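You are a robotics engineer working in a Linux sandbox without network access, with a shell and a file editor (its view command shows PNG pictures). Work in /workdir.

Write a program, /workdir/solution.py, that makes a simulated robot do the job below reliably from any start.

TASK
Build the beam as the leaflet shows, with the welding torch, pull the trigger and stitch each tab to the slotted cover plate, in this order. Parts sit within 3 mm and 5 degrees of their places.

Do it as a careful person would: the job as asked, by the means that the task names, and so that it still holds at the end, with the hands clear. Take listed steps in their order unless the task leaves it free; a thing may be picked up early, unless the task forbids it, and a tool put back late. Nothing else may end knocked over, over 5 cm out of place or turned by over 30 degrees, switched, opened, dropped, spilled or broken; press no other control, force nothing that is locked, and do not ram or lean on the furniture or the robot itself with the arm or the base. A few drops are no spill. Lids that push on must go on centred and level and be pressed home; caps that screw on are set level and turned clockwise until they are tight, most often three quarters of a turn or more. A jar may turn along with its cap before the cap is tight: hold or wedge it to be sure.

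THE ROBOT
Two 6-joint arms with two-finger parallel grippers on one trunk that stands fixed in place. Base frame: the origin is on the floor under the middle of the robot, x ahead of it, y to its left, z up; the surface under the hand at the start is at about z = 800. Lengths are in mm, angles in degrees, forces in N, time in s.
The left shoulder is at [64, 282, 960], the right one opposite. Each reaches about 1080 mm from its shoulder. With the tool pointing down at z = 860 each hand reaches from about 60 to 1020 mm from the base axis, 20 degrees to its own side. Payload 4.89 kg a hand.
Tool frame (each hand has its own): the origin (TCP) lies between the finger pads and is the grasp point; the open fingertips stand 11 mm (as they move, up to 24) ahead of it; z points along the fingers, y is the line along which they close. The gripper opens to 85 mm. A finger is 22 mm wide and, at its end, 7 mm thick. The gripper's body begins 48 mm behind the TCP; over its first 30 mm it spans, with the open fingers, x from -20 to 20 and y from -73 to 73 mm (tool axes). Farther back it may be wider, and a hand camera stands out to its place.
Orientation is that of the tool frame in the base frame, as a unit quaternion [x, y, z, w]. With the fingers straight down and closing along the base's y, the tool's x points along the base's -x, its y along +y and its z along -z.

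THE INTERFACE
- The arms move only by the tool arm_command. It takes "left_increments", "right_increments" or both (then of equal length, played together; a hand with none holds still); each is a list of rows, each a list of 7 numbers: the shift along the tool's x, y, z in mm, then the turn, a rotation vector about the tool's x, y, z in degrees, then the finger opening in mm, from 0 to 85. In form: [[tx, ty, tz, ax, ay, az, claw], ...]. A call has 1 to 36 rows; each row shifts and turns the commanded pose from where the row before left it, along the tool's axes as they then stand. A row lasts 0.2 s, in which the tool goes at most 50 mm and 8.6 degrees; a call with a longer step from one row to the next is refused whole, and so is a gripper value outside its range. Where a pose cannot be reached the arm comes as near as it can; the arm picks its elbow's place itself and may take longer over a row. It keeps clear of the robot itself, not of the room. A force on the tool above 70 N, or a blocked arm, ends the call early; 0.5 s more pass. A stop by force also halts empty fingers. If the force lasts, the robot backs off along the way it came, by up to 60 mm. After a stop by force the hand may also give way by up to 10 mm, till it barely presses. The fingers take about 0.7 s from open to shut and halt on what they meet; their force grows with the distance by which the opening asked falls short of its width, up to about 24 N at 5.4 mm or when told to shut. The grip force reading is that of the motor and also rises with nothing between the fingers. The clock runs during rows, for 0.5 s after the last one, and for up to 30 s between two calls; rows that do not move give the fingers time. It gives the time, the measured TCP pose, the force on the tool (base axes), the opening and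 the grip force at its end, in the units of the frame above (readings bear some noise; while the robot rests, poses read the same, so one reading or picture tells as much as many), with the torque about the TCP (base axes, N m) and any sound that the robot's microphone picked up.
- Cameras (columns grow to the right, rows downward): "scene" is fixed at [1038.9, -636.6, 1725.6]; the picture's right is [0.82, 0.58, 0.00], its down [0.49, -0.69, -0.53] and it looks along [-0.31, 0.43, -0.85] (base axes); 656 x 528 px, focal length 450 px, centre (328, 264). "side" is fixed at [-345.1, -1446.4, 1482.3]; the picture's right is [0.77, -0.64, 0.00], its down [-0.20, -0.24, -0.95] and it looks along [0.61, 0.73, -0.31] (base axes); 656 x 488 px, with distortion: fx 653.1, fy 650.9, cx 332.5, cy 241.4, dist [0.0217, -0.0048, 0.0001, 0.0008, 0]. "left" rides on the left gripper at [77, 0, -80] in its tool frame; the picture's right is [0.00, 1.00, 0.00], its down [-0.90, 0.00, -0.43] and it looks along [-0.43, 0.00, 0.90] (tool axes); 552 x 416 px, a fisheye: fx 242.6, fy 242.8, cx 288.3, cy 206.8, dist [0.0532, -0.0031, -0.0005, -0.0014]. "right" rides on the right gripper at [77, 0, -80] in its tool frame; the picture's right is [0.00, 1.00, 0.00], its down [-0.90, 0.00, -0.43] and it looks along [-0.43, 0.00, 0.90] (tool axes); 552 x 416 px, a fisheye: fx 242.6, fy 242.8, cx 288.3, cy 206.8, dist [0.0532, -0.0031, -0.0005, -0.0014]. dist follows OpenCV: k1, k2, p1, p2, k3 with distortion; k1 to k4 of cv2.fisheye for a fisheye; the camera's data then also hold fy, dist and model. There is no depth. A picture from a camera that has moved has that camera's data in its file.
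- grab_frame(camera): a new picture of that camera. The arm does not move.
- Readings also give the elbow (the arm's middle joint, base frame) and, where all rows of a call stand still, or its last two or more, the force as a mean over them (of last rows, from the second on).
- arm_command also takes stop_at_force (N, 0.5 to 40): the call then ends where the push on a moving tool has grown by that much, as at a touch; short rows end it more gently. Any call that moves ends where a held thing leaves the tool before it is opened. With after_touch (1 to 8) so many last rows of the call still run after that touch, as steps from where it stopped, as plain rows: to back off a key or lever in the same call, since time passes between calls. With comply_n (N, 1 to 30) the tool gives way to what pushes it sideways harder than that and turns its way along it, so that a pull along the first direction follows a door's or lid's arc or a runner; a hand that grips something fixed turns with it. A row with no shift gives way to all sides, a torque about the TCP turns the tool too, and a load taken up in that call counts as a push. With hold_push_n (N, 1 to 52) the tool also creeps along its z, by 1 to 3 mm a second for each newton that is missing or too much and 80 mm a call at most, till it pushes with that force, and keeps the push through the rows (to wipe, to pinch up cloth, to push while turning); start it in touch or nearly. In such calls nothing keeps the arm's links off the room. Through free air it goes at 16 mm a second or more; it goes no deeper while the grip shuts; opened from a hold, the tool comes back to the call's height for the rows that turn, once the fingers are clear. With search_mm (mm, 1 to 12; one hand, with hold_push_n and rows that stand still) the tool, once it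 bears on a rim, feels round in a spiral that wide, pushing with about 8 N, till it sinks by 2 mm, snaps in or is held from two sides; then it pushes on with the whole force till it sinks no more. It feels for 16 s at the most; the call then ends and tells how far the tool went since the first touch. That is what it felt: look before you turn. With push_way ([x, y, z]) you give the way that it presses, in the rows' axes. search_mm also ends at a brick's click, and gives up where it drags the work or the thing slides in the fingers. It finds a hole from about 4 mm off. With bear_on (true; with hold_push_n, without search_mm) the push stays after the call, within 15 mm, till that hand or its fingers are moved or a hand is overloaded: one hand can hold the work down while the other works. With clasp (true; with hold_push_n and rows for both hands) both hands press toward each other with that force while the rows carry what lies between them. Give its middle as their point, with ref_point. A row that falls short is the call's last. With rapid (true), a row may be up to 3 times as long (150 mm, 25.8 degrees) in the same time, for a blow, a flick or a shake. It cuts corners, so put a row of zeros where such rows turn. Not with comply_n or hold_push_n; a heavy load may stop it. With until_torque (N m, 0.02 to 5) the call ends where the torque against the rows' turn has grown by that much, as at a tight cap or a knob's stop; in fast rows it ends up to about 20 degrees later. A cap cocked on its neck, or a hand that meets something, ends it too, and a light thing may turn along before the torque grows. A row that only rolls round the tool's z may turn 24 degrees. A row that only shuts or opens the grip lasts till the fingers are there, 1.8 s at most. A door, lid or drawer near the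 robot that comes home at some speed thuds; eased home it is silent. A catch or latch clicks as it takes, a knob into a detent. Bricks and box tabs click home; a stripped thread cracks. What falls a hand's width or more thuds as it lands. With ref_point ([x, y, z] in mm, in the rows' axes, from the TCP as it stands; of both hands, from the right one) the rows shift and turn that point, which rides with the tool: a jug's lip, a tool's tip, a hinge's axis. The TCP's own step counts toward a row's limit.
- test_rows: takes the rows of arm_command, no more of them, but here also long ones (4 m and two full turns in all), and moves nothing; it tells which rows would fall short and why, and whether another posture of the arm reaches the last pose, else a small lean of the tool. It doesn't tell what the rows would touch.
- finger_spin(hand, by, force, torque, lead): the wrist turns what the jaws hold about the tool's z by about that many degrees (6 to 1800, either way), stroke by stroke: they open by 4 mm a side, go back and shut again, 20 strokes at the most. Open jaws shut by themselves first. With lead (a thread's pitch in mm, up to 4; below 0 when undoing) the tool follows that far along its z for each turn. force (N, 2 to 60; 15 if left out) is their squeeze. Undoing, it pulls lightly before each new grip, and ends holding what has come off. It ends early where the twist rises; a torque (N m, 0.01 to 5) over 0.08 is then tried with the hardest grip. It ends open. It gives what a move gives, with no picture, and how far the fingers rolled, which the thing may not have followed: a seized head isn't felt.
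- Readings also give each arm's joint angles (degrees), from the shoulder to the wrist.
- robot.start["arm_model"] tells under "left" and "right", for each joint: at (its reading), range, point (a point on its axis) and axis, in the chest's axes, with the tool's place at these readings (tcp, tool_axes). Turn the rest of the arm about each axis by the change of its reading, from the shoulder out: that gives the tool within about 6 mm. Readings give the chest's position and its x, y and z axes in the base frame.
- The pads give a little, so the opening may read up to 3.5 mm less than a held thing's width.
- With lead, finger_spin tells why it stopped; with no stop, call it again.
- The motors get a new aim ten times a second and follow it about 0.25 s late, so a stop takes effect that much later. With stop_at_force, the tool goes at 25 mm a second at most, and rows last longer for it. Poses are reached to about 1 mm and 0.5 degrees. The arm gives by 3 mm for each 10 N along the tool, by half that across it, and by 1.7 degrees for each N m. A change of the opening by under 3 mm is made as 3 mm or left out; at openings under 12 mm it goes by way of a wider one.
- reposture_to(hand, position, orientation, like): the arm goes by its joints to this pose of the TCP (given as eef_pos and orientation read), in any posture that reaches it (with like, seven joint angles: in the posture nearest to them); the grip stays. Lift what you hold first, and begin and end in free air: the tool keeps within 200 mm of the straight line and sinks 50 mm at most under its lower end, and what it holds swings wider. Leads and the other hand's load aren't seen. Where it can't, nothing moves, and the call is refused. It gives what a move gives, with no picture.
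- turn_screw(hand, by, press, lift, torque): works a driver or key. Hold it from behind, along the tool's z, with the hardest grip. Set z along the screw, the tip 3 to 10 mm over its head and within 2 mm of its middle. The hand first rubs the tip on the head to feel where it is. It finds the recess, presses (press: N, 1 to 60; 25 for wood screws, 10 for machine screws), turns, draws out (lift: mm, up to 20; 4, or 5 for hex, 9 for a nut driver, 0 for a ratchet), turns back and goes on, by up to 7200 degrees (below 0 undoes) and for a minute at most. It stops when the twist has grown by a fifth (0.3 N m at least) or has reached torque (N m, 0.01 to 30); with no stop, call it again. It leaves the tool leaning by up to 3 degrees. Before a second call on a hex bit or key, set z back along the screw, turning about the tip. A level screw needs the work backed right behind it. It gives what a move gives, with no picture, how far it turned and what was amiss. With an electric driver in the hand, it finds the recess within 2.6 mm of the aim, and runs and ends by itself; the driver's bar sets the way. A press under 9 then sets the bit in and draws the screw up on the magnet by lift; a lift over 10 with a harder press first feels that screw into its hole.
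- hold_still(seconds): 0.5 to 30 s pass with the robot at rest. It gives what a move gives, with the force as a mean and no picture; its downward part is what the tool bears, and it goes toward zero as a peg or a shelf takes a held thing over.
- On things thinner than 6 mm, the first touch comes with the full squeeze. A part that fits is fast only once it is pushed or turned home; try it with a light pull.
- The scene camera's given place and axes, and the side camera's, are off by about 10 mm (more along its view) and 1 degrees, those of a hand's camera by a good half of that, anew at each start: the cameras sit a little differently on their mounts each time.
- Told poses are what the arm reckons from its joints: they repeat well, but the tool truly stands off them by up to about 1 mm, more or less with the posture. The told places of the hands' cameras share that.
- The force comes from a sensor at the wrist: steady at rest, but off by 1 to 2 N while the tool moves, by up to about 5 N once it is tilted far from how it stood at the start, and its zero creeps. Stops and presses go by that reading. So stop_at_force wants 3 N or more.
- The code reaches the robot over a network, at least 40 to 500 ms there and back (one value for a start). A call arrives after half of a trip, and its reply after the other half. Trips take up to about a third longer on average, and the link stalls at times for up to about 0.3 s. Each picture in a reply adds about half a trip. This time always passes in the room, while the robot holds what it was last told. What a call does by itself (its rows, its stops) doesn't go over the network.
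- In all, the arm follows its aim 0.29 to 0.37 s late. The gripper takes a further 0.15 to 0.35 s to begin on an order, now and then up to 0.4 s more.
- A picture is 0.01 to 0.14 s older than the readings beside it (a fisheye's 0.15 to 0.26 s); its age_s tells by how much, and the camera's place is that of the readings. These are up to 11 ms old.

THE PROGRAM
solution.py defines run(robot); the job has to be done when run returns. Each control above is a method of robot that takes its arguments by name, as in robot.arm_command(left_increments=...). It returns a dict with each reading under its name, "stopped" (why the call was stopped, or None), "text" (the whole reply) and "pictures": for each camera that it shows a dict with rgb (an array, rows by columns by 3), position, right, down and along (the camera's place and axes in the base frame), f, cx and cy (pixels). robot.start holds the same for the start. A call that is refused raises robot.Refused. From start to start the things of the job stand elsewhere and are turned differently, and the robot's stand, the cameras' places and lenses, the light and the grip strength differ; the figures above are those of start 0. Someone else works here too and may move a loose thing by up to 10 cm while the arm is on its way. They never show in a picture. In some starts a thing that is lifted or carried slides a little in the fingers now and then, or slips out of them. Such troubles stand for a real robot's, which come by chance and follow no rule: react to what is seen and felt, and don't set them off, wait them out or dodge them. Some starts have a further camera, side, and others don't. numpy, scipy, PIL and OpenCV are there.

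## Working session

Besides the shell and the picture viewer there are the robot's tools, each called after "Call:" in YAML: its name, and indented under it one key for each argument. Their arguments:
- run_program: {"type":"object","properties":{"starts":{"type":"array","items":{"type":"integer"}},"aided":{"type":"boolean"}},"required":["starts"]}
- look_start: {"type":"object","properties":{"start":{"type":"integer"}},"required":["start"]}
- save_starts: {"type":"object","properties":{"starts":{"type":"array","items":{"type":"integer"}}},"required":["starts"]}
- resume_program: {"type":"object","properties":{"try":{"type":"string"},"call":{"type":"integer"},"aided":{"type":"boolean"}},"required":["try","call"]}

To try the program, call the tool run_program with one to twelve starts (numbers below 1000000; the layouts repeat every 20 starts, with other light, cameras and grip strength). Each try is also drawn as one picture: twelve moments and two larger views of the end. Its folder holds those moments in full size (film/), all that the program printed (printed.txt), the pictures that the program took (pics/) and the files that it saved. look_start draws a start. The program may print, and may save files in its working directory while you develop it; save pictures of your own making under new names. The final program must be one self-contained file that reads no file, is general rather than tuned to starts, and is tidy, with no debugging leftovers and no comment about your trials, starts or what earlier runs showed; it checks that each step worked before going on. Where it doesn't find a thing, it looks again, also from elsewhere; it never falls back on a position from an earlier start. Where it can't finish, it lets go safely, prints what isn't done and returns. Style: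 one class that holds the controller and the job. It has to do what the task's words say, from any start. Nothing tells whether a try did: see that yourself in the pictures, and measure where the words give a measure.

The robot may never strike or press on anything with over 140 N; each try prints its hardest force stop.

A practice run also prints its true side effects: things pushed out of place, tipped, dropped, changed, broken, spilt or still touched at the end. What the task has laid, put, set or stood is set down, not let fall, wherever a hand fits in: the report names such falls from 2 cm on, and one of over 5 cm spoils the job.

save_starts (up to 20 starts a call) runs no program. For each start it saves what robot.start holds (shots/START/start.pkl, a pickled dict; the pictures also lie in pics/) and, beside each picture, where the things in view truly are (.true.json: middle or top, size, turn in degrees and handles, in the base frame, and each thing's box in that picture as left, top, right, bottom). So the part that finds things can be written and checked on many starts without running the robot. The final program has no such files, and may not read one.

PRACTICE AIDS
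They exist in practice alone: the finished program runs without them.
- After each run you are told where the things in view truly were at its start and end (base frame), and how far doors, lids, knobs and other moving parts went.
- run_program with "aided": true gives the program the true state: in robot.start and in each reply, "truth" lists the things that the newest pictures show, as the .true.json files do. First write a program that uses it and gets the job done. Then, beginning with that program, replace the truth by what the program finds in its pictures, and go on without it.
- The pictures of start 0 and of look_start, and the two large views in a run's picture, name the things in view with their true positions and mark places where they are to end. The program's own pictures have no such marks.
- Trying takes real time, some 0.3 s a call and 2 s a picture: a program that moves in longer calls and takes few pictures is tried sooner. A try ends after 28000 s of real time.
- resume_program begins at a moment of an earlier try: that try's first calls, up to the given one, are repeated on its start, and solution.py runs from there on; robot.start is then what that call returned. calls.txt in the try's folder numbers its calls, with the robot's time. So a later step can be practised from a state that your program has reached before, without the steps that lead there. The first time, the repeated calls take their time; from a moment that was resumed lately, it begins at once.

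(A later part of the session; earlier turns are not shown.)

View /workdir/pics/m1.png

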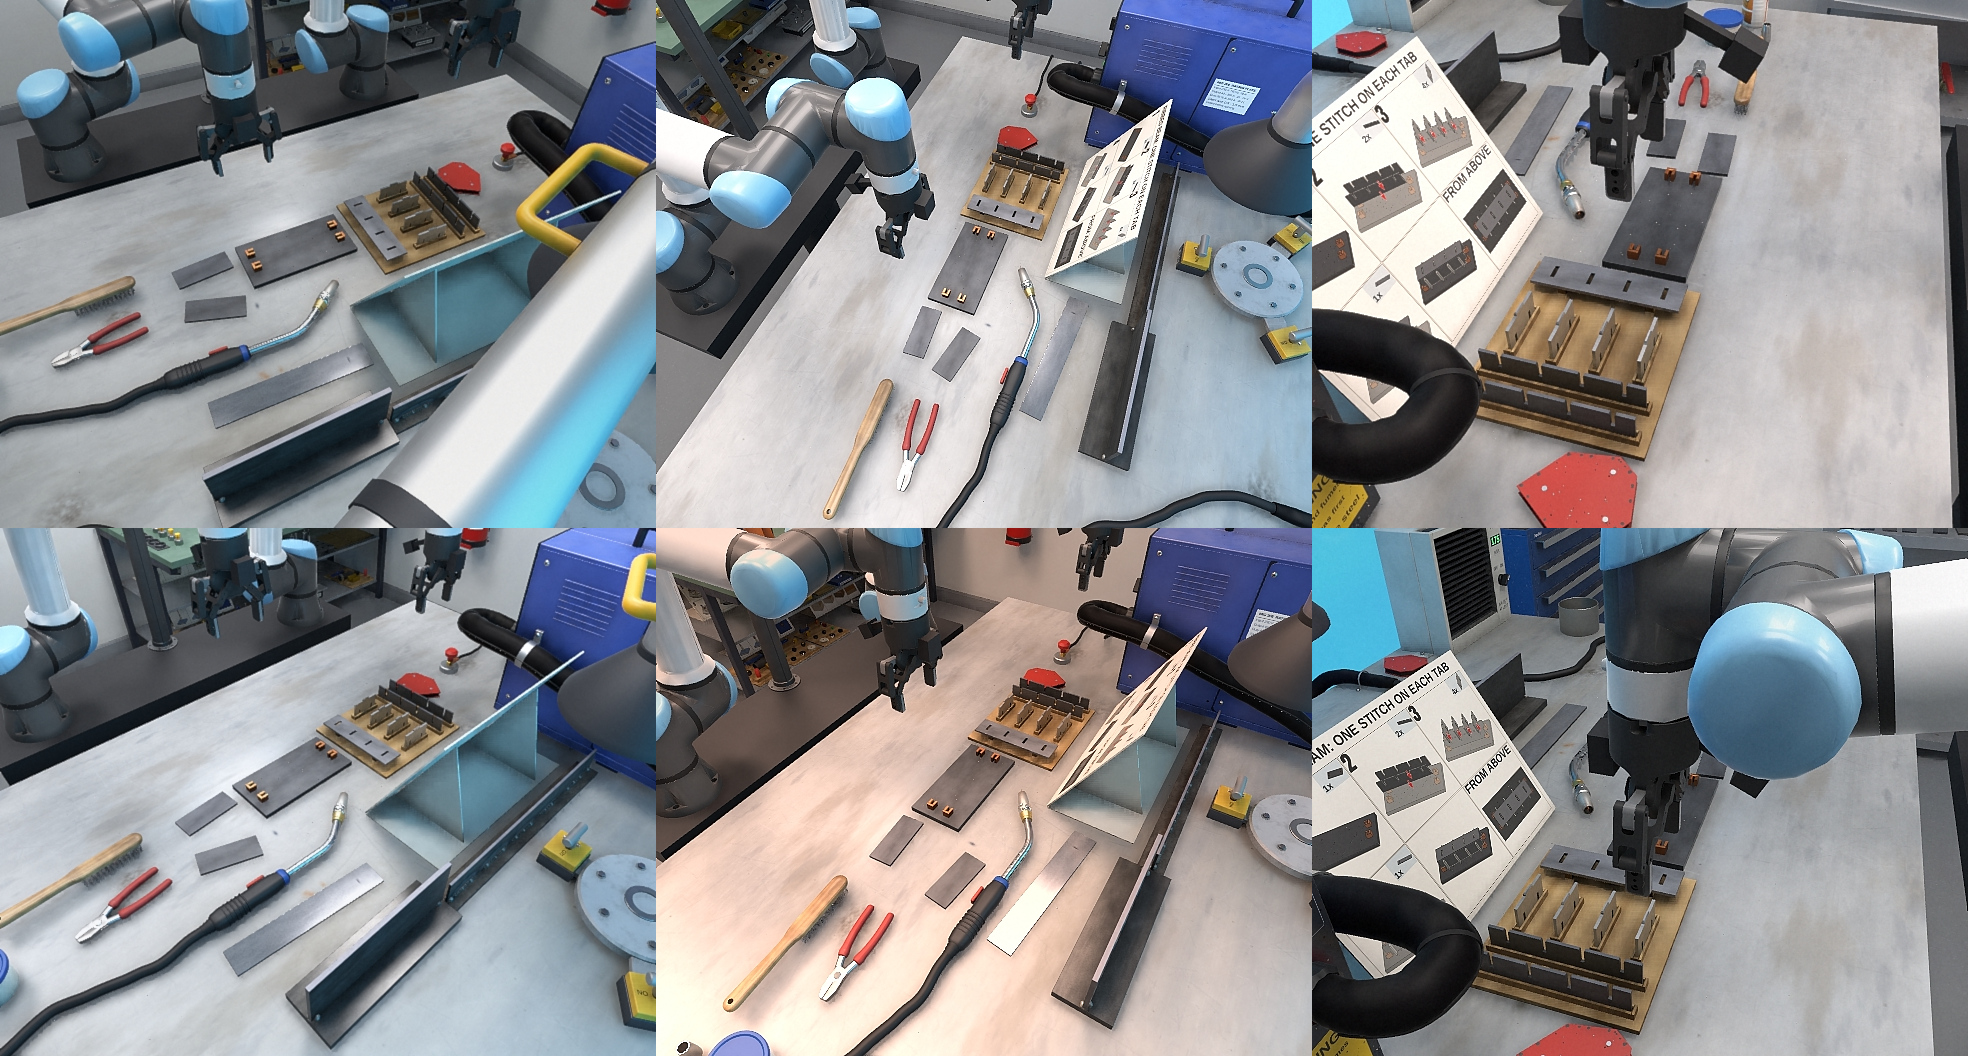

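```bash
mkdir -p /workdir/dev; cd /workdir; cat > dev/base.py <<'EOF'
import numpy as np, cv2, pickle, time
from scipy.spatial.transform import Rotation as Rot

def Rz(d): return Rot.from_euler('z', d, degrees=True).as_matrix()
def Ry(d): return Rot.from_euler('y', d, degrees=True).as_matrix()
def Rx(d): return Rot.from_euler('x', d, degrees=True).as_matrix()
DOWN = np.diag([-1., 1., -1.])
A = lambda *a: np.array(a, float)

class Base:
    def __init__(s, robot):
        s.r = robot
        s.last = robot.start
        s.grip = {h: min(85., s.last[h + '_grip_width']) for h in ('left', 'right')}
        s.n = 0
    def pose(s, h):
        return np.array(s.last[h + '_eef_pos'], float), Rot.from_quat(s.last[h + '_orientation']).as_matrix()
    def rows(s, p0, R0, p1, R1, g, step=40., turn=8.):
        rv = Rot.from_matrix(R0.T @ R1).as_rotvec(degrees=True)
        n = int(max(1, np.ceil(np.linalg.norm(p1 - p0) / step), np.ceil(np.linalg.norm(rv) / turn)))
        out = []; R = R0
        for i in range(n):
            out.append([*(R.T @ (p1 - p0) / n), *(rv / n), g])
            R = R @ Rot.from_rotvec(rv / n, degrees=True).as_matrix()
        return [[float(x) for x in r] for r in out]
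    def cmd(s, h, rows, **k):
        for i in range(0, len(rows), 36):
            s.last = s.r.arm_command(**{h + '_increments': rows[i:i + 36]}, **k)
            if s.last['stopped']: print('STOP', s.last['stopped']); break
        return s.last
    def go(s, h, p=None, R=None, g=None, step=40., turn=8., still=0, **k):
        p0, R0 = s.pose(h)
        p = p0 if p is None else np.array(p, float); R = R0 if R is None else R
        if g is not None: s.grip[h] = g
        rows = s.rows(p0, R0, p, R, s.grip[h], step, turn) + [[0, 0, 0, 0, 0, 0, s.grip[h]]] * still
        s.cmd(h, rows, **k)
        p1, R1 = s.pose(h)
        print('go', h, p.round(1), 'err', (p1 - p).round(2), Rot.from_matrix(R1 @ R.T).as_rotvec(degrees=True).round(2), 'F', s.last[h + '_force'], 'w', s.last[h + '_grip_width'], 't', s.last['time_s'])
        return s.last
    def snap(s, cam, name):
        r = s.r.grab_frame(camera=cam)
        d = dict(pic=r['pictures'][cam], reply={k: v for k, v in r.items() if k != 'pictures'}, last={k: v for k, v in s.last.items() if k != 'pictures'})
        pickle.dump(d, open(f'snap_{name}.pkl', 'wb'))
        return r['pictures'][cam]
    def look(s, h, target, dist, R, name, g=None):
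        cam = np.array(target, float) - dist * (R @ A(-.43, 0, .903))
        s.go(h, cam - R @ A(77, 0, -80), R, g=g, still=1)
        return s.snap(h, name)
EOF
cat > dev/e1.py <<'EOF'
def run(robot):
    b = Base(robot)
    print(robot.start.keys())
    J = A(635, -185, 0)
    r = b.go('left', A(600, 200, 1100))
    print(r['text']); print(r.keys(), list(r['pictures']))
    Rl = Ry(-35) @ DOWN
    b.look('left', (890, 60, 940), 300, Rl, 'leaf0')
    b.look('left', (905, 190, 980), 190, Rl, 'leaf1')
    b.look('left', (905, 60, 980), 190, Rl, 'leaf2')
    b.look('left', (905, -70, 980), 190, Rl, 'leaf3')
    b.look('left', (865, -70, 900), 190, Rl, 'leaf4')
    b.look('left', (865, 60, 900), 190, Rl, 'leaf5')
    b.look('left', (865, 190, 900), 190, Rl, 'leaf6')
    b.go('left', A(600, 200, 1100), DOWN)
    b.look('left', (665, 85, 830), 200, DOWN, 'board0')
    b.look('left', (665, 180, 830), 170, DOWN, 'board1')
    b.look('left', (665, 0, 830), 170, DOWN, 'board2')
    b.go('left', A(500, 350, 1100), DOWN)
    r = b.look('right', (635, -185, 810), 170, DOWN, 'jig0')
    r = b.look('right', (635, -280, 810), 140, DOWN, 'jig1')
    r = b.look('right', (820, -400, 810), 170, DOWN, 'torch0')
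    r = b.look('right', (790, -230, 810), 150, DOWN, 'torch1')
    print(b.last['text'])
EOF
cat dev/base.py dev/e1.py > solution.py
```

```text
(no output)
```

Call:
run_program:
  starts: [0]
  aided: true

```text
start 0: the program ran to its end; ended at 39 s after 31 calls; force stops 0; side effects: none; picture: runs/002_start0/film.png
truly, at the start (base frame, mm): long notched rail middle [665.0, 197.0, 829.0], turned 0.0 degrees; long notched rail middle [665.0, 157.0, 829.0], turned 0.0 degrees; short cross rib middle [584.0, 87.0, 831.0], turned -90.0 degrees; short cross rib middle [638.0, 87.0, 831.0], turned -90.0 degrees; short cross rib middle [692.0, 87.0, 831.0], turned -90.0 degrees; short cross rib middle [746.0, 87.0, 831.0], turned -90.0 degrees; slotted cover plate middle [665.0, -9.0, 827.0], turned 0.0 degrees; welding torch middle [795.0, -341.0, 814.0], turned -144.0 degrees; trigger mode dial middle [780.0, 395.0, 1068.0], turned to 0.0 degrees (shut 0.0, open 70.0); current dial middle [780.0, 515.0, 1068.0], turned to 100.0 degrees (shut 0.0, open 200.0); welding magnet middle [605.0, 276.0, 808.0], turned 10.0 degrees; steel test coupon middle [600.0, -385.0, 803.0], turned -86.0 degrees; magnetic earth clamp middle [595.0, 415.0, 831.0], turned -90.0 degrees; welder power switch middle [780.0, 530.0, 985.0], turned to 90.0 degrees (shut 0.0, open 90.0); beam jig middle [635.0, -185.0, 813.0], turned -90.0 degrees; steel test coupon middle [682.0, -393.0, 803.0], turned -94.0 degrees
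truly, at the end (base frame, mm): long notched rail middle [665.0, 197.0, 829.0], turned 0.0 degrees; long notched rail middle [665.0, 157.0, 829.0], turned 0.0 degrees; short cross rib middle [584.0, 87.0, 831.0], turned -90.0 degrees; short cross rib middle [638.0, 87.0, 831.0], turned -90.0 degrees; short cross rib middle [692.0, 87.0, 831.0], turned -90.0 degrees; short cross rib middle [746.0, 87.0, 831.0], turned -90.0 degrees; slotted cover plate middle [665.0, -9.0, 827.0], turned 0.0 degrees; welding torch middle [795.0, -341.0, 814.0], turned -144.0 degrees; gas nozzle middle [770.0, -167.0, 813.0], turned -144.0 degrees; flat steel plate middle [908.0, -329.0, 803.0], turned -88.0 degrees; beam jig middle [635.0, -185.0, 813.0], turned -90.0 degrees; torch trigger middle [811.0, -417.0, 815.0], slid to -0.0 (shut 0.0, open 4.0); steel test coupon middle [682.0, -393.0, 803.0], turned -94.0 degrees; steel test coupon middle [600.0, -385.0, 803.0], turned -86.0 degrees; tall steel tee joint middle [1050.0, -354.0, 858.0], turned -90.0 degrees; trigger mode dial middle [780.0, 395.0, 1068.0], turned to 0.0 degrees (shut 0.0, open 70.0)
truly, parts that move: trigger mode dial turns from 0 (shut) to 70 (open) degrees: 0 at the start, 0 to 0 on the way, 0 at the end; current dial turns from 0 (shut) to 200 (open) degrees: 100 at the start, 100 to 100 on the way, 100 at the end; welder power switch turns from 0 (shut) to 90 (open) degrees: 90 at the start, 90 to 90 on the way, 90 at the end; front magnet handle turns from 0 (shut) to 180 (open) degrees: 180 at the start, 180 to 180 on the way, 180 at the end; torch trigger slides from 0 (shut) to 4 (open) mm: -0 at the start, -0 to -0 on the way, -0 at the end
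 z of", 'chest position', 'chest axes', 'truth', 'pictures']) []
go left [ 737.9   60.  1066.6] err [-0.01  0.4  -0.65] [-0.29  0.2   0.15] F [0.8, -0.1, 0.2] w 85.1 t 3.7
go left [ 848.6  190.  1052.3] err [0.27 0.2  1.39] [ 0.21 -0.28 -0.29] F [0.9, -0.4, 0.7] w 85.1 t 6.1
go left [ 848.6   60.  1052.3] err [-0.03 -0.8  -0.51] [ 0.03  0.2  -0.11] F [1.1, 0.4, 0.4] w 85.1 t 8.3
go left [ 848.6  -70.  1052.3] err [0.57 0.   0.49] [ 0.15 -0.17  0.29] F [1.4, 0.0, 0.9] w 85.1 t 10.6
go left [808.6 -70.  972.3] err [ 0.27 -0.2  -0.21] [-0.26  0.2  -0.32] F [1.5, 0.1, 1.1] w 85.1 t 12.6
go left [808.6  60.  972.3] err [-0.73 -0.1   0.19] [ 0.04 -0.28  0.25] F [1.5, -0.3, 0.7] w 85.1 t 15.0
go left [808.6 190.  972.3] err [-0.43 -0.1   0.29] [ 0.11 -0.02  0.03] F [1.4, -0.1, 0.7] w 85.1 t 17.2
go left [ 600.  200. 1100.] err [0.9 0.7 0.6] [-0.11 -0.34 -0.11] F [0.2, 0.0, 0.0] w 85.1 t 19.8
go left [656.   85.  930.6] err [-1.2 -0.1 -0.9] [0.23 0.34 0.  ] F [0.2, 0.1, 0.3] w 85.1 t 22.0
go left [668.9 180.  903.5] err [-0.7  -0.2  -0.01] [-0.23  0.23  0.  ] F [0.2, -0.1, 0.4] w 85.1 t 24.0
go left [668.9   0.  903.5] err [ 0.1  -0.3  -0.21] [ 0.11 -0.34  0.  ] F [0.3, -0.1, -0.1] w 85.1 t 26.3
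go left [ 500.  350. 1100.] err [-0.3  0.2  0.5] [-0.34 -0.11  0.  ] F [0.5, 0.1, 0.2] w 85.1 t 29.7
go right [ 638.9 -185.   883.5] err [-0.7  -0.5  -0.21] [0.   0.11 0.  ] F [0.5, -0.5, 0.0] w 85.1 t 31.9
go right [ 651.8 -280.   856.4] err [ 0.4  -0.2   0.28] [0.11 0.   0.  ] F [-0.3, 0.4, -0.2] w 85.1 t 33.9
go right [ 823.9 -400.   883.5] err [0.2  0.4  1.19] [-0.23  0.    0.  ] F [-0.1, 0.5, -0.5] w 85.1 t 36.5
go right [ 802.5 -230.   865.4] err [ 0.4  -0.1  -0.25] [ 0.23 -0.23  0.  ] F [0.2, 0.6, 0.2] w 85.1 t 39.0
time_s: 39.0
left_eef_pos: [500.5, 350.4, 1100.6]
left_orientation: [0.0, 1.0, 0.0, -0.002]
left_force: [0.6, -0.3, -0.1]
left_torque: [0.04, 0.07, -0.01]
left_grip_width: 85.1
left_finger_force: 0.1
left_joint angles: [-8.5, -8.7, 0.0, 104.1, 95.3, 90.0, -8.5]
left_elbow: [-2.0, 403.8, 1380.0]
right_eef_pos: [802.9, -230.1, 865.2]
right_orientation: [0.0, 1.0, 0.002, 0.002]
right_force: [0.2, 0.6, 0.2]
right_torque: [-0.08, 0.05, 0.01]
right_grip_width: 85.1
right_finger_force: 0.1
right_joint angles: [4.2, 44.0, 0.0, 69.9, 114.1, 89.8, 4.2]
right_elbow: [354.1, -390.9, 1266.0]
right joints allow a turn about the tool's z of: [170.0, -180.0]
chest position: [0.0, -0.1, 959.9]
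chest axes: [[1.0, 0.0001, 0.0], [-0.0001, 1.0, 0.0001], [0.0, -0.0001, 1.0]]
```

```bash
cd /workdir; ls -R runs/002_start0 | head -80; cat runs/002_start0/printed.txt | head -50; cat runs/002_start0/calls.txt | head -20; ls
```

```text
runs/002_start0:
calls.txt
film
film.png
pics
printed.txt
snap_board0.pkl
snap_board1.pkl
snap_board2.pkl
snap_jig0.pkl
snap_jig1.pkl
snap_leaf0.pkl
snap_leaf1.pkl
snap_leaf2.pkl
snap_leaf3.pkl
snap_leaf4.pkl
snap_leaf5.pkl
snap_leaf6.pkl
snap_torch0.pkl
snap_torch1.pkl
solution.py

runs/002_start0/film:
00_0s.png
01_6s.png
02_6s.png
03_13s.png
04_20s.png
05_20s.png
06_26s.png
07_26s.png
08_32s.png
09_39s.png
10_39s.png
11_39s.png

runs/002_start0/pics:
000_left.json
000_left.png
000_right.json
000_right.png
000_scene.json
000_scene.png
000_side.json
000_side.png
003_left.json
003_left.png
006_left.json
006_left.png
008_left.json
008_left.png
010_left.json
010_left.png
013_left.json
013_left.png
015_left.json
015_left.png
017_left.json
017_left.png
021_left.json
021_left.png
023_left.json
023_left.png
026_left.json
026_left.png
030_right.json
030_right.png
032_right.json
032_right.png
034_right.json
034_right.png
037_right.json
037_right.png
dict_keys(['stopped', 'text', 'time_s', 'left_eef_pos', 'left_orientation', 'left_force', 'left_torque', 'left_grip_width', 'left_finger_force', 'left_joint angles', 'left_elbow', 'right_eef_pos', 'right_orientation', 'right_force', 'right_torque', 'right_grip_width', 'right_finger_force', 'right_joint angles', 'right_elbow', 'chest position', 'chest axes', 'truth', 'pictures', 'arm_model'])
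go left [ 600.  200. 1100.] err [ 0.  -0.5  0.5] [0. 0. 0.] F [0.0, 0.0, 0.1] w 85.1 t 1.6
time_s: 1.6
left_eef_pos: [600.0, 199.5, 1100.5]
left_orientation: [0.0, 1.0, 0.0, 0.001]
left_force: [0.0, 0.0, 0.1]
left_torque: [-0.02, 0.01, 0.0]
left_grip_width: 85.1
left_finger_force: 0.0
left_joint angles: [8.9, 10.4, 0.0, 84.8, 95.3, 90.0, 8.9]
left_elbow: [135.0, 401.1, 1378.0]
right_eef_pos: [536.9, -313.6, 1052.3]
right_orientation: [0.0, 1.0, 0.001, 0.0]
right_force: [0.2, 0.5, -0.1]
right_torque: [-0.08, 0.04, 0.0]
right_grip_width: 85.1
right_finger_force: 0.1
right_joint angles: [-3.4, -1.6, 0.0, 104.9, 103.4, 89.9, -3.4]
right_elbow: [48.9, -411.9, 1384.9]
left joints allow a turn about the tool's z of: [180.0, -160.0]
chest position: [-0.1, -0.2, 959.9]
chest axes: [[1.0, 0.0, 0.0001], [0.0, 1.0, 0.0], [-0.0001, 0.0, 1.0]]
dict_keys(['stopped', 'text', 'time_s', 'left_eef_pos', 'left_orientation', 'left_force', 'left_torque', 'left_grip_width', 'left_finger_force', 'left_joint angles', 'left_elbow', 'right_eef_pos', 'right_orientation', 'right_force', 'right_torque', 'right_grip_width', 'right_finger_force', 'right_joint angles', 'right_elbow', "left joints allow a turn about the tool's z of", 'chest position', 'chest axes', 'truth', 'pictures']) []
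go left [ 737.9   60.  1066.6] err [-0.01  0.4  -0.65] [-0.29  0.2   0.15] F [0.8, -0.1, 0.2] w 85.1 t 3.7
go left [ 848.6  190.  1052.3] err [0.27 0.2  1.39] [ 0.21 -0.28 -0.29] F [0.9, -0.4, 0.7] w 85.1 t 6.1
go left [ 848.6   60.  1052.3] err [-0.03 -0.8  -0.51] [ 0.03  0.2  -0.11] F [1.1, 0.4, 0.4] w 85.1 t 8.3
go left [ 848.6  -70.  1052.3] err [0.57 0.   0.49] [ 0.15 -0.17  0.29] F [1.4, 0.0, 0.9] w 85.1 t 10.6
go left [808.6 -70.  972.3] err [ 0.27 -0.2  -0.21] [-0.26  0.2  -0.32] F [1.5, 0.1, 1.1] w 85.1 t 12.6
go left [808.6  60.  972.3] err [-0.73 -0.1   0.19] [ 0.04 -0.28  0.25] F [1.5, -0.3, 0.7] w 85.1 t 15.0
go left [808.6 190.  972.3] err [-0.43 -0.1   0.29] [ 0.11 -0.02  0.03] F [1.4, -0.1, 0.7] w 85.1 t 17.2
go left [ 600.  200. 1100.] err [0.9 0.7 0.6] [-0.11 -0.34 -0.11] F [0.2, 0.0, 0.0] w 85.1 t 19.8
go left [656.   85.  930.6] err [-1.2 -0.1 -0.9] [0.23 0.34 0.  ] F [0.2, 0.1, 0.3] w 85.1 t 22.0
go left [668.9 180.  903.5] err [-0.7  -0.2  -0.01] [-0.23  0.23  0.  ] F [0.2, -0.1, 0.4] w 85.1 t 24.0
go left [668.9   0.  903.5] err [ 0.1  -0.3  -0.21] [ 0.11 -0.34  0.  ] F [0.3, -0.1, -0.1] w 85.1 t 26.3
go left [ 500.  350. 1100.] err [-0.3  0.2  0.5] [-0.34 -0.11  0.  ] F [0.5, 0.1, 0.2] w 85.1 t 29.7
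go right [ 638.9 -185.   883.5] err [-0.7  -0.5  -0.21] [0.   0.11 0.  ] F [0.5, -0.5, 0.0] w 85.1 t 31.9
go right [ 651.8 -280.   856.4] err [ 0.4  -0.2   0.28] [0.11 0.   0.  ] F [-0.3, 0.4, -0.2] w 85.1 t 33.9
go right [ 823.9 -400.   883.5] err [0.2  0.4  1.19] [-0.23  0.    0.  ] F [-0.1, 0.5, -0.5] w 85.1 t 36.5
go right [ 802.5 -230.   865.4] err [ 0.4  -0.1  -0.25] [ 0.23 -0.23  0.  ] F [0.2, 0.6, 0.2] w 85.1 t 39.0
time_s: 39.0
left_eef_pos: [500.5, 350.4, 1100.6]
left_orientation: [0.0, 1.0, 0.0, -0.002]
left_force: [0.6, -0.3, -0.1]
left_torque: [0.04, 0.07, -0.01]
left_grip_width: 85.1
left_finger_force: 0.1
left_joint angles: [-8.5, -8.7, 0.0, 104.1, 95.3, 90.0, -8.5]
left_elbow: [-2.0, 403.8, 1380.0]
right_eef_pos: [802.9, -230.1, 865.2]
right_orientation: [0.0, 1.0, 0.002, 0.002]
1 1.6 s arm_command
2 3.7 s arm_command
3 3.9 s grab_frame
4 6.1 s arm_command
5 6.3 s grab_frame
6 8.3 s arm_command
7 8.5 s grab_frame
8 10.6 s arm_command
9 10.8 s grab_frame
10 12.6 s arm_command
11 12.8 s grab_frame
12 15.0 s arm_command
13 15.3 s grab_frame
14 17.2 s arm_command
15 17.4 s grab_frame
16 19.8 s arm_command
17 22.0 s arm_command
18 22.2 s grab_frame
19 24.0 s arm_command
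20 24.2 s grab_frame
dev
pics
runs
shots
solution.py
start0
```

View /workdir/runs/002_start0/film.png

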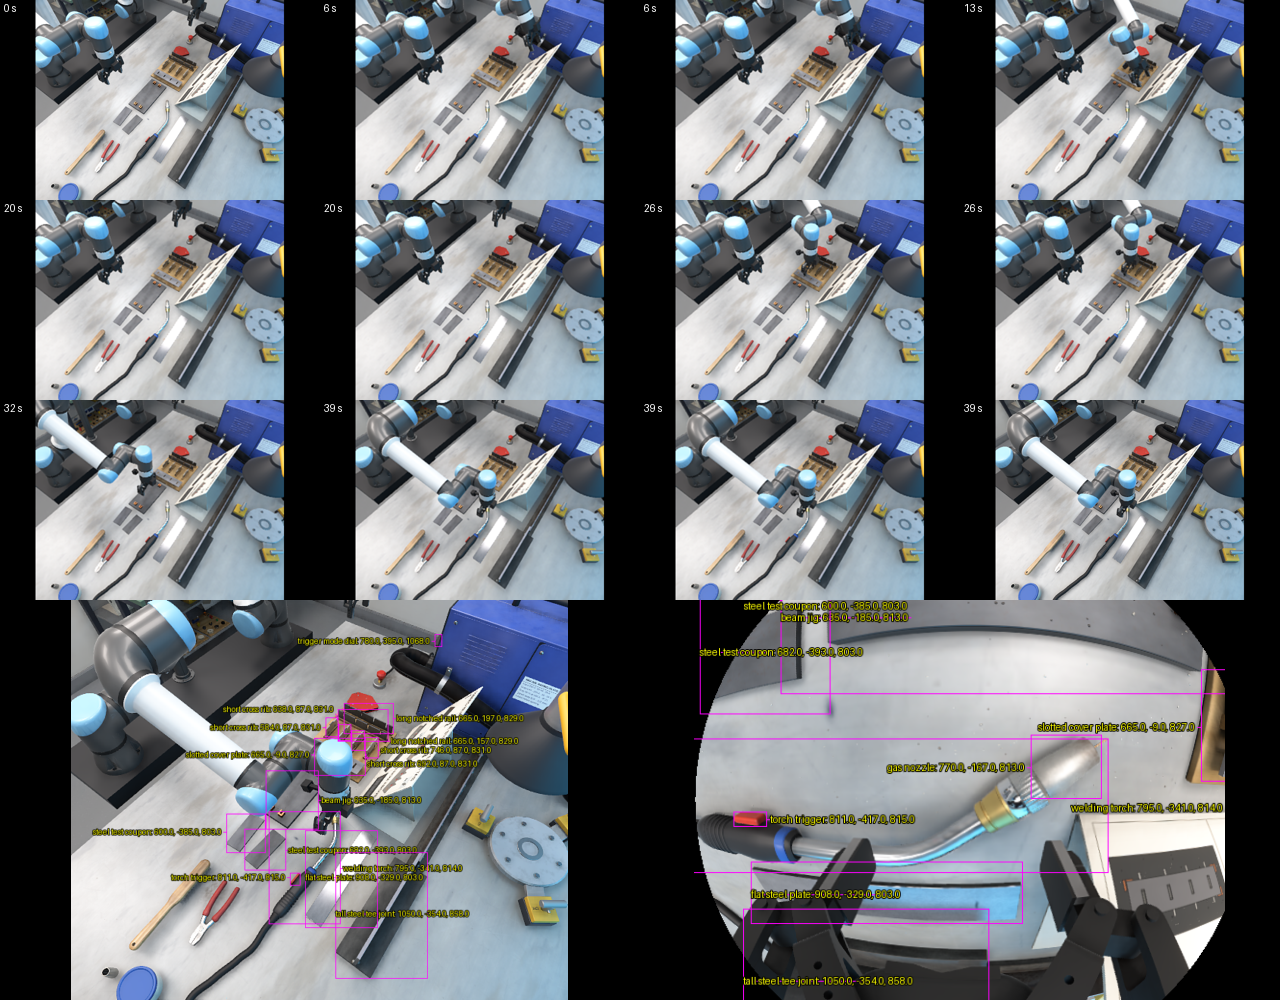

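```bash
cd /workdir; cat > dev/vis.py <<'EOF'
import numpy as np, cv2, pickle, json
from PIL import Image
def load(run,name):
    return pickle.load(open(f'/workdir/runs/{run}/snap_{name}.pkl','rb'))
def loadpic(path):
    d=json.load(open(path+'.json')); d={k:(np.array(v) if isinstance(v,list) else v) for k,v in d.items()}
    d['rgb']=np.array(Image.open(path+'.png').convert('RGB')); return d
def proj(p,P):
    P=np.asarray(P,float); d=P-np.asarray(p['position'])
    x,y,z=d@np.asarray(p['right']),d@np.asarray(p['down']),d@np.asarray(p['along'])
    fy=p.get('fy',p['f'])
    if p.get('model')=='fisheye':
        r=np.hypot(x,y); th=np.arctan2(r,z); k=p['dist']; t2=th*th
        td=th*(1+t2*(k[0]+t2*(k[1]+t2*(k[2]+t2*k[3])))); s=td/np.maximum(r,1e-9)
        return np.stack([p['cx']+p['f']*x*s,p['cy']+fy*y*s],-1)
    x,y=x/z,y/z
    if 'dist' in p:
        k=p['dist']; r2=x*x+y*y; s=1+r2*(k[0]+r2*(k[1]+r2*k[4]))
        x,y=x*s+2*k[2]*x*y+k[3]*(r2+2*x*x),y*s+k[2]*(r2+2*y*y)+2*k[3]*x*y
    return np.stack([p['cx']+p['f']*x,p['cy']+fy*y],-1)
def ortho(p,o,u,v,ur,vr,s=4):
    U,V=np.meshgrid(np.arange(ur[0],ur[1],1/s),np.arange(vr[0],vr[1],1/s))
    P=np.asarray(o,float)+U[...,None]*np.asarray(u,float)+V[...,None]*np.asarray(v,float)
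    q=proj(p,P).astype(np.float32)
    return cv2.remap(p['rgb'],q[...,0],q[...,1],cv2.INTER_CUBIC)
def grid(ims,cols,out,scale=1):
    ims=[cv2.resize(i,None,fx=scale,fy=scale,interpolation=cv2.INTER_CUBIC) if scale!=1 else i for i in ims]
    h=max(i.shape[0] for i in ims); w=max(i.shape[1] for i in ims); rows=(len(ims)+cols-1)//cols
    W=np.zeros((h*rows,w*cols,3),np.uint8)
    for k,i in enumerate(ims): W[h*(k//cols):h*(k//cols)+i.shape[0],w*(k%cols):w*(k%cols)+i.shape[1]]=i
    Image.fromarray(W).save('/workdir/pics/'+out)
EOF
cd dev; python3 -c "
from vis import *
r='002_start0'
grid([load(r,f'leaf{i}')['pic']['rgb'][::-1,::-1].copy() for i in [1,2,3,6,5,4]],3,'a.png',1.2)
grid([load(r,'leaf0')['pic']['rgb'][::-1,::-1].copy()],1,'b.png',2.5)
"
```

```text
(no output)
```

View /workdir/pics/a.png

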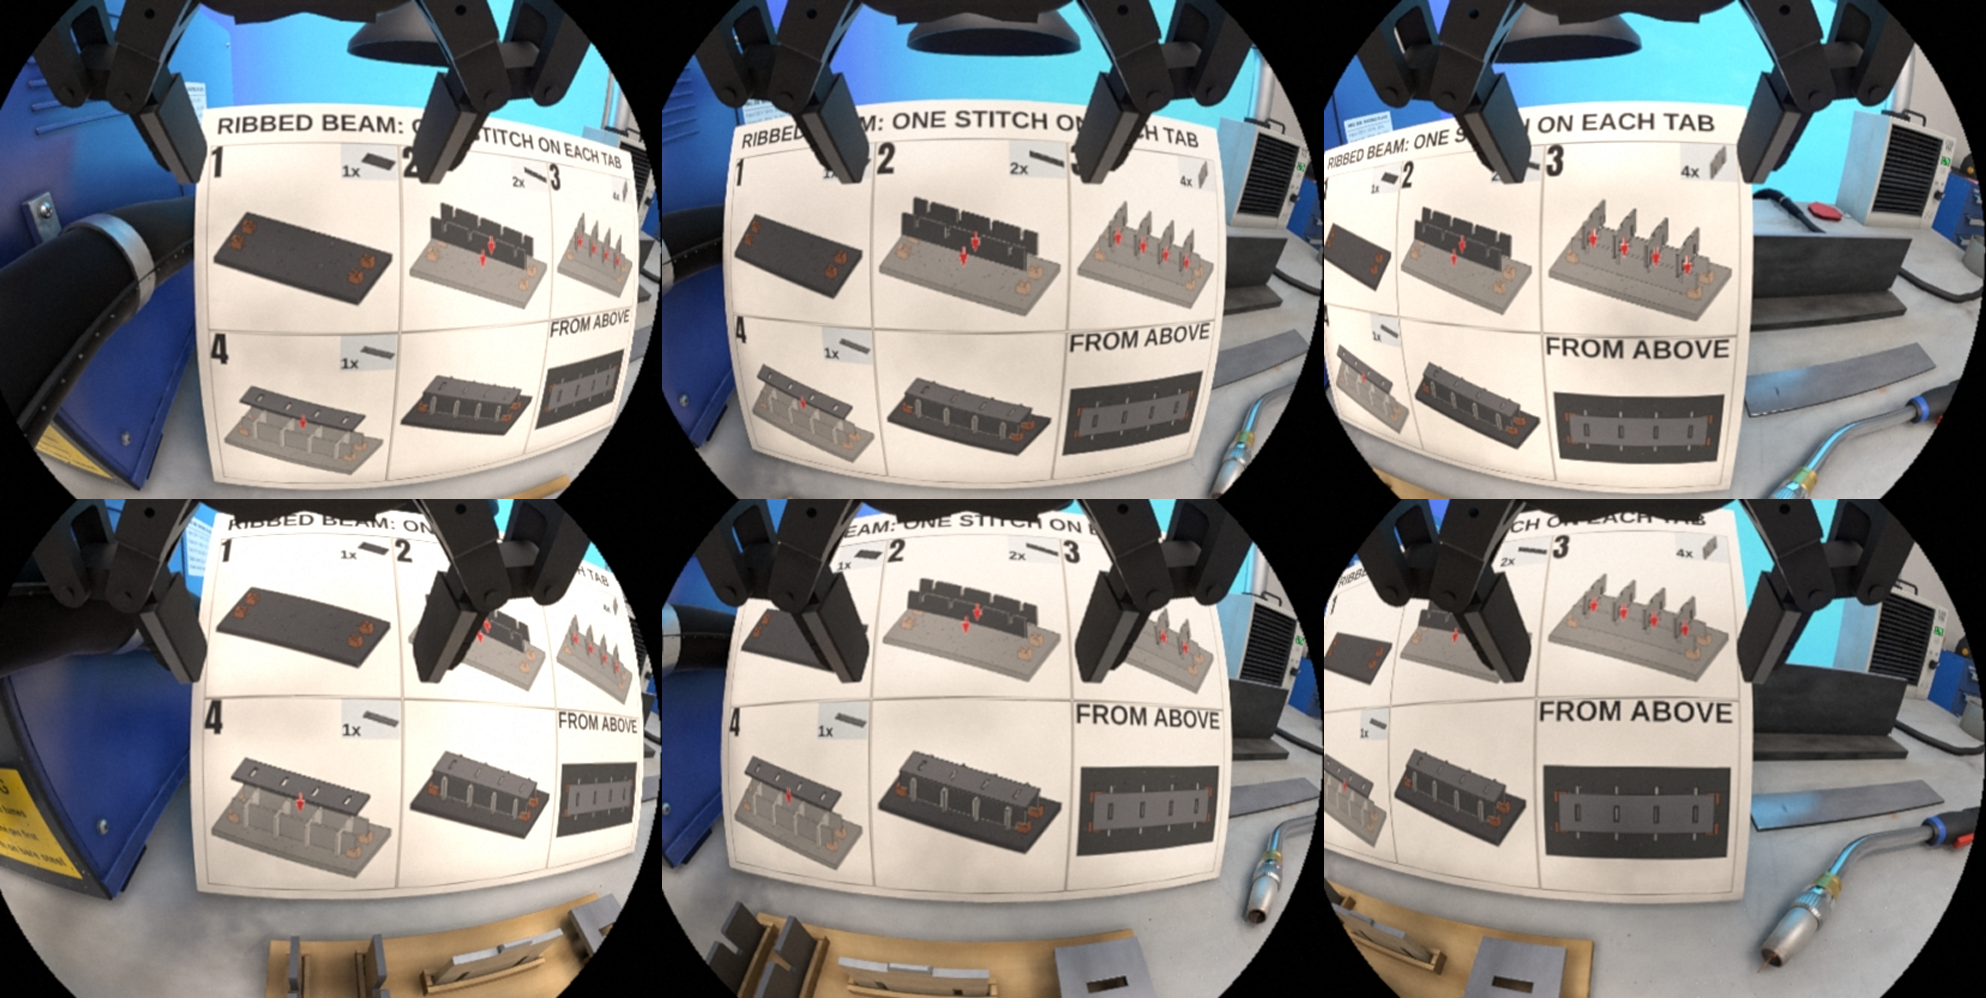

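View /workdir/pics/b.png

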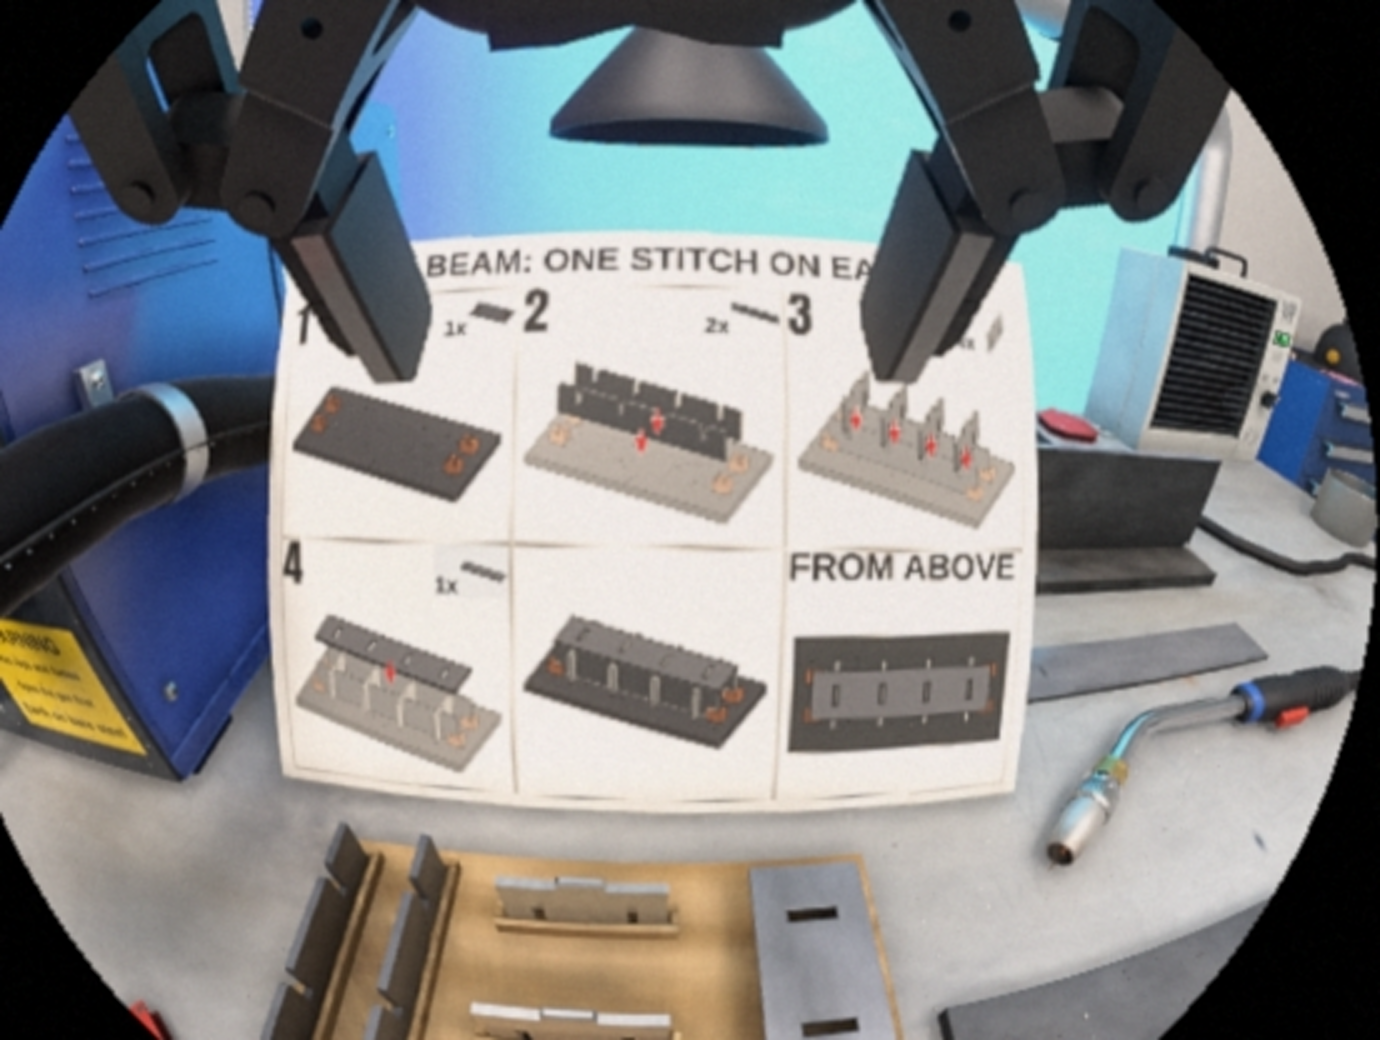

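```bash
cd /workdir/dev; python3 -c "
from vis import *
r='002_start0'
grid([load(r,n)['pic']['rgb'][::-1,::-1].copy() for n in ['board0','board1','board2','jig0']],2,'a.png',1.75)
grid([load(r,n)['pic']['rgb'][::-1,::-1].copy() for n in ['jig1','torch0','torch1']],2,'b.png',1.75)
"
```

```text
(no output)
```

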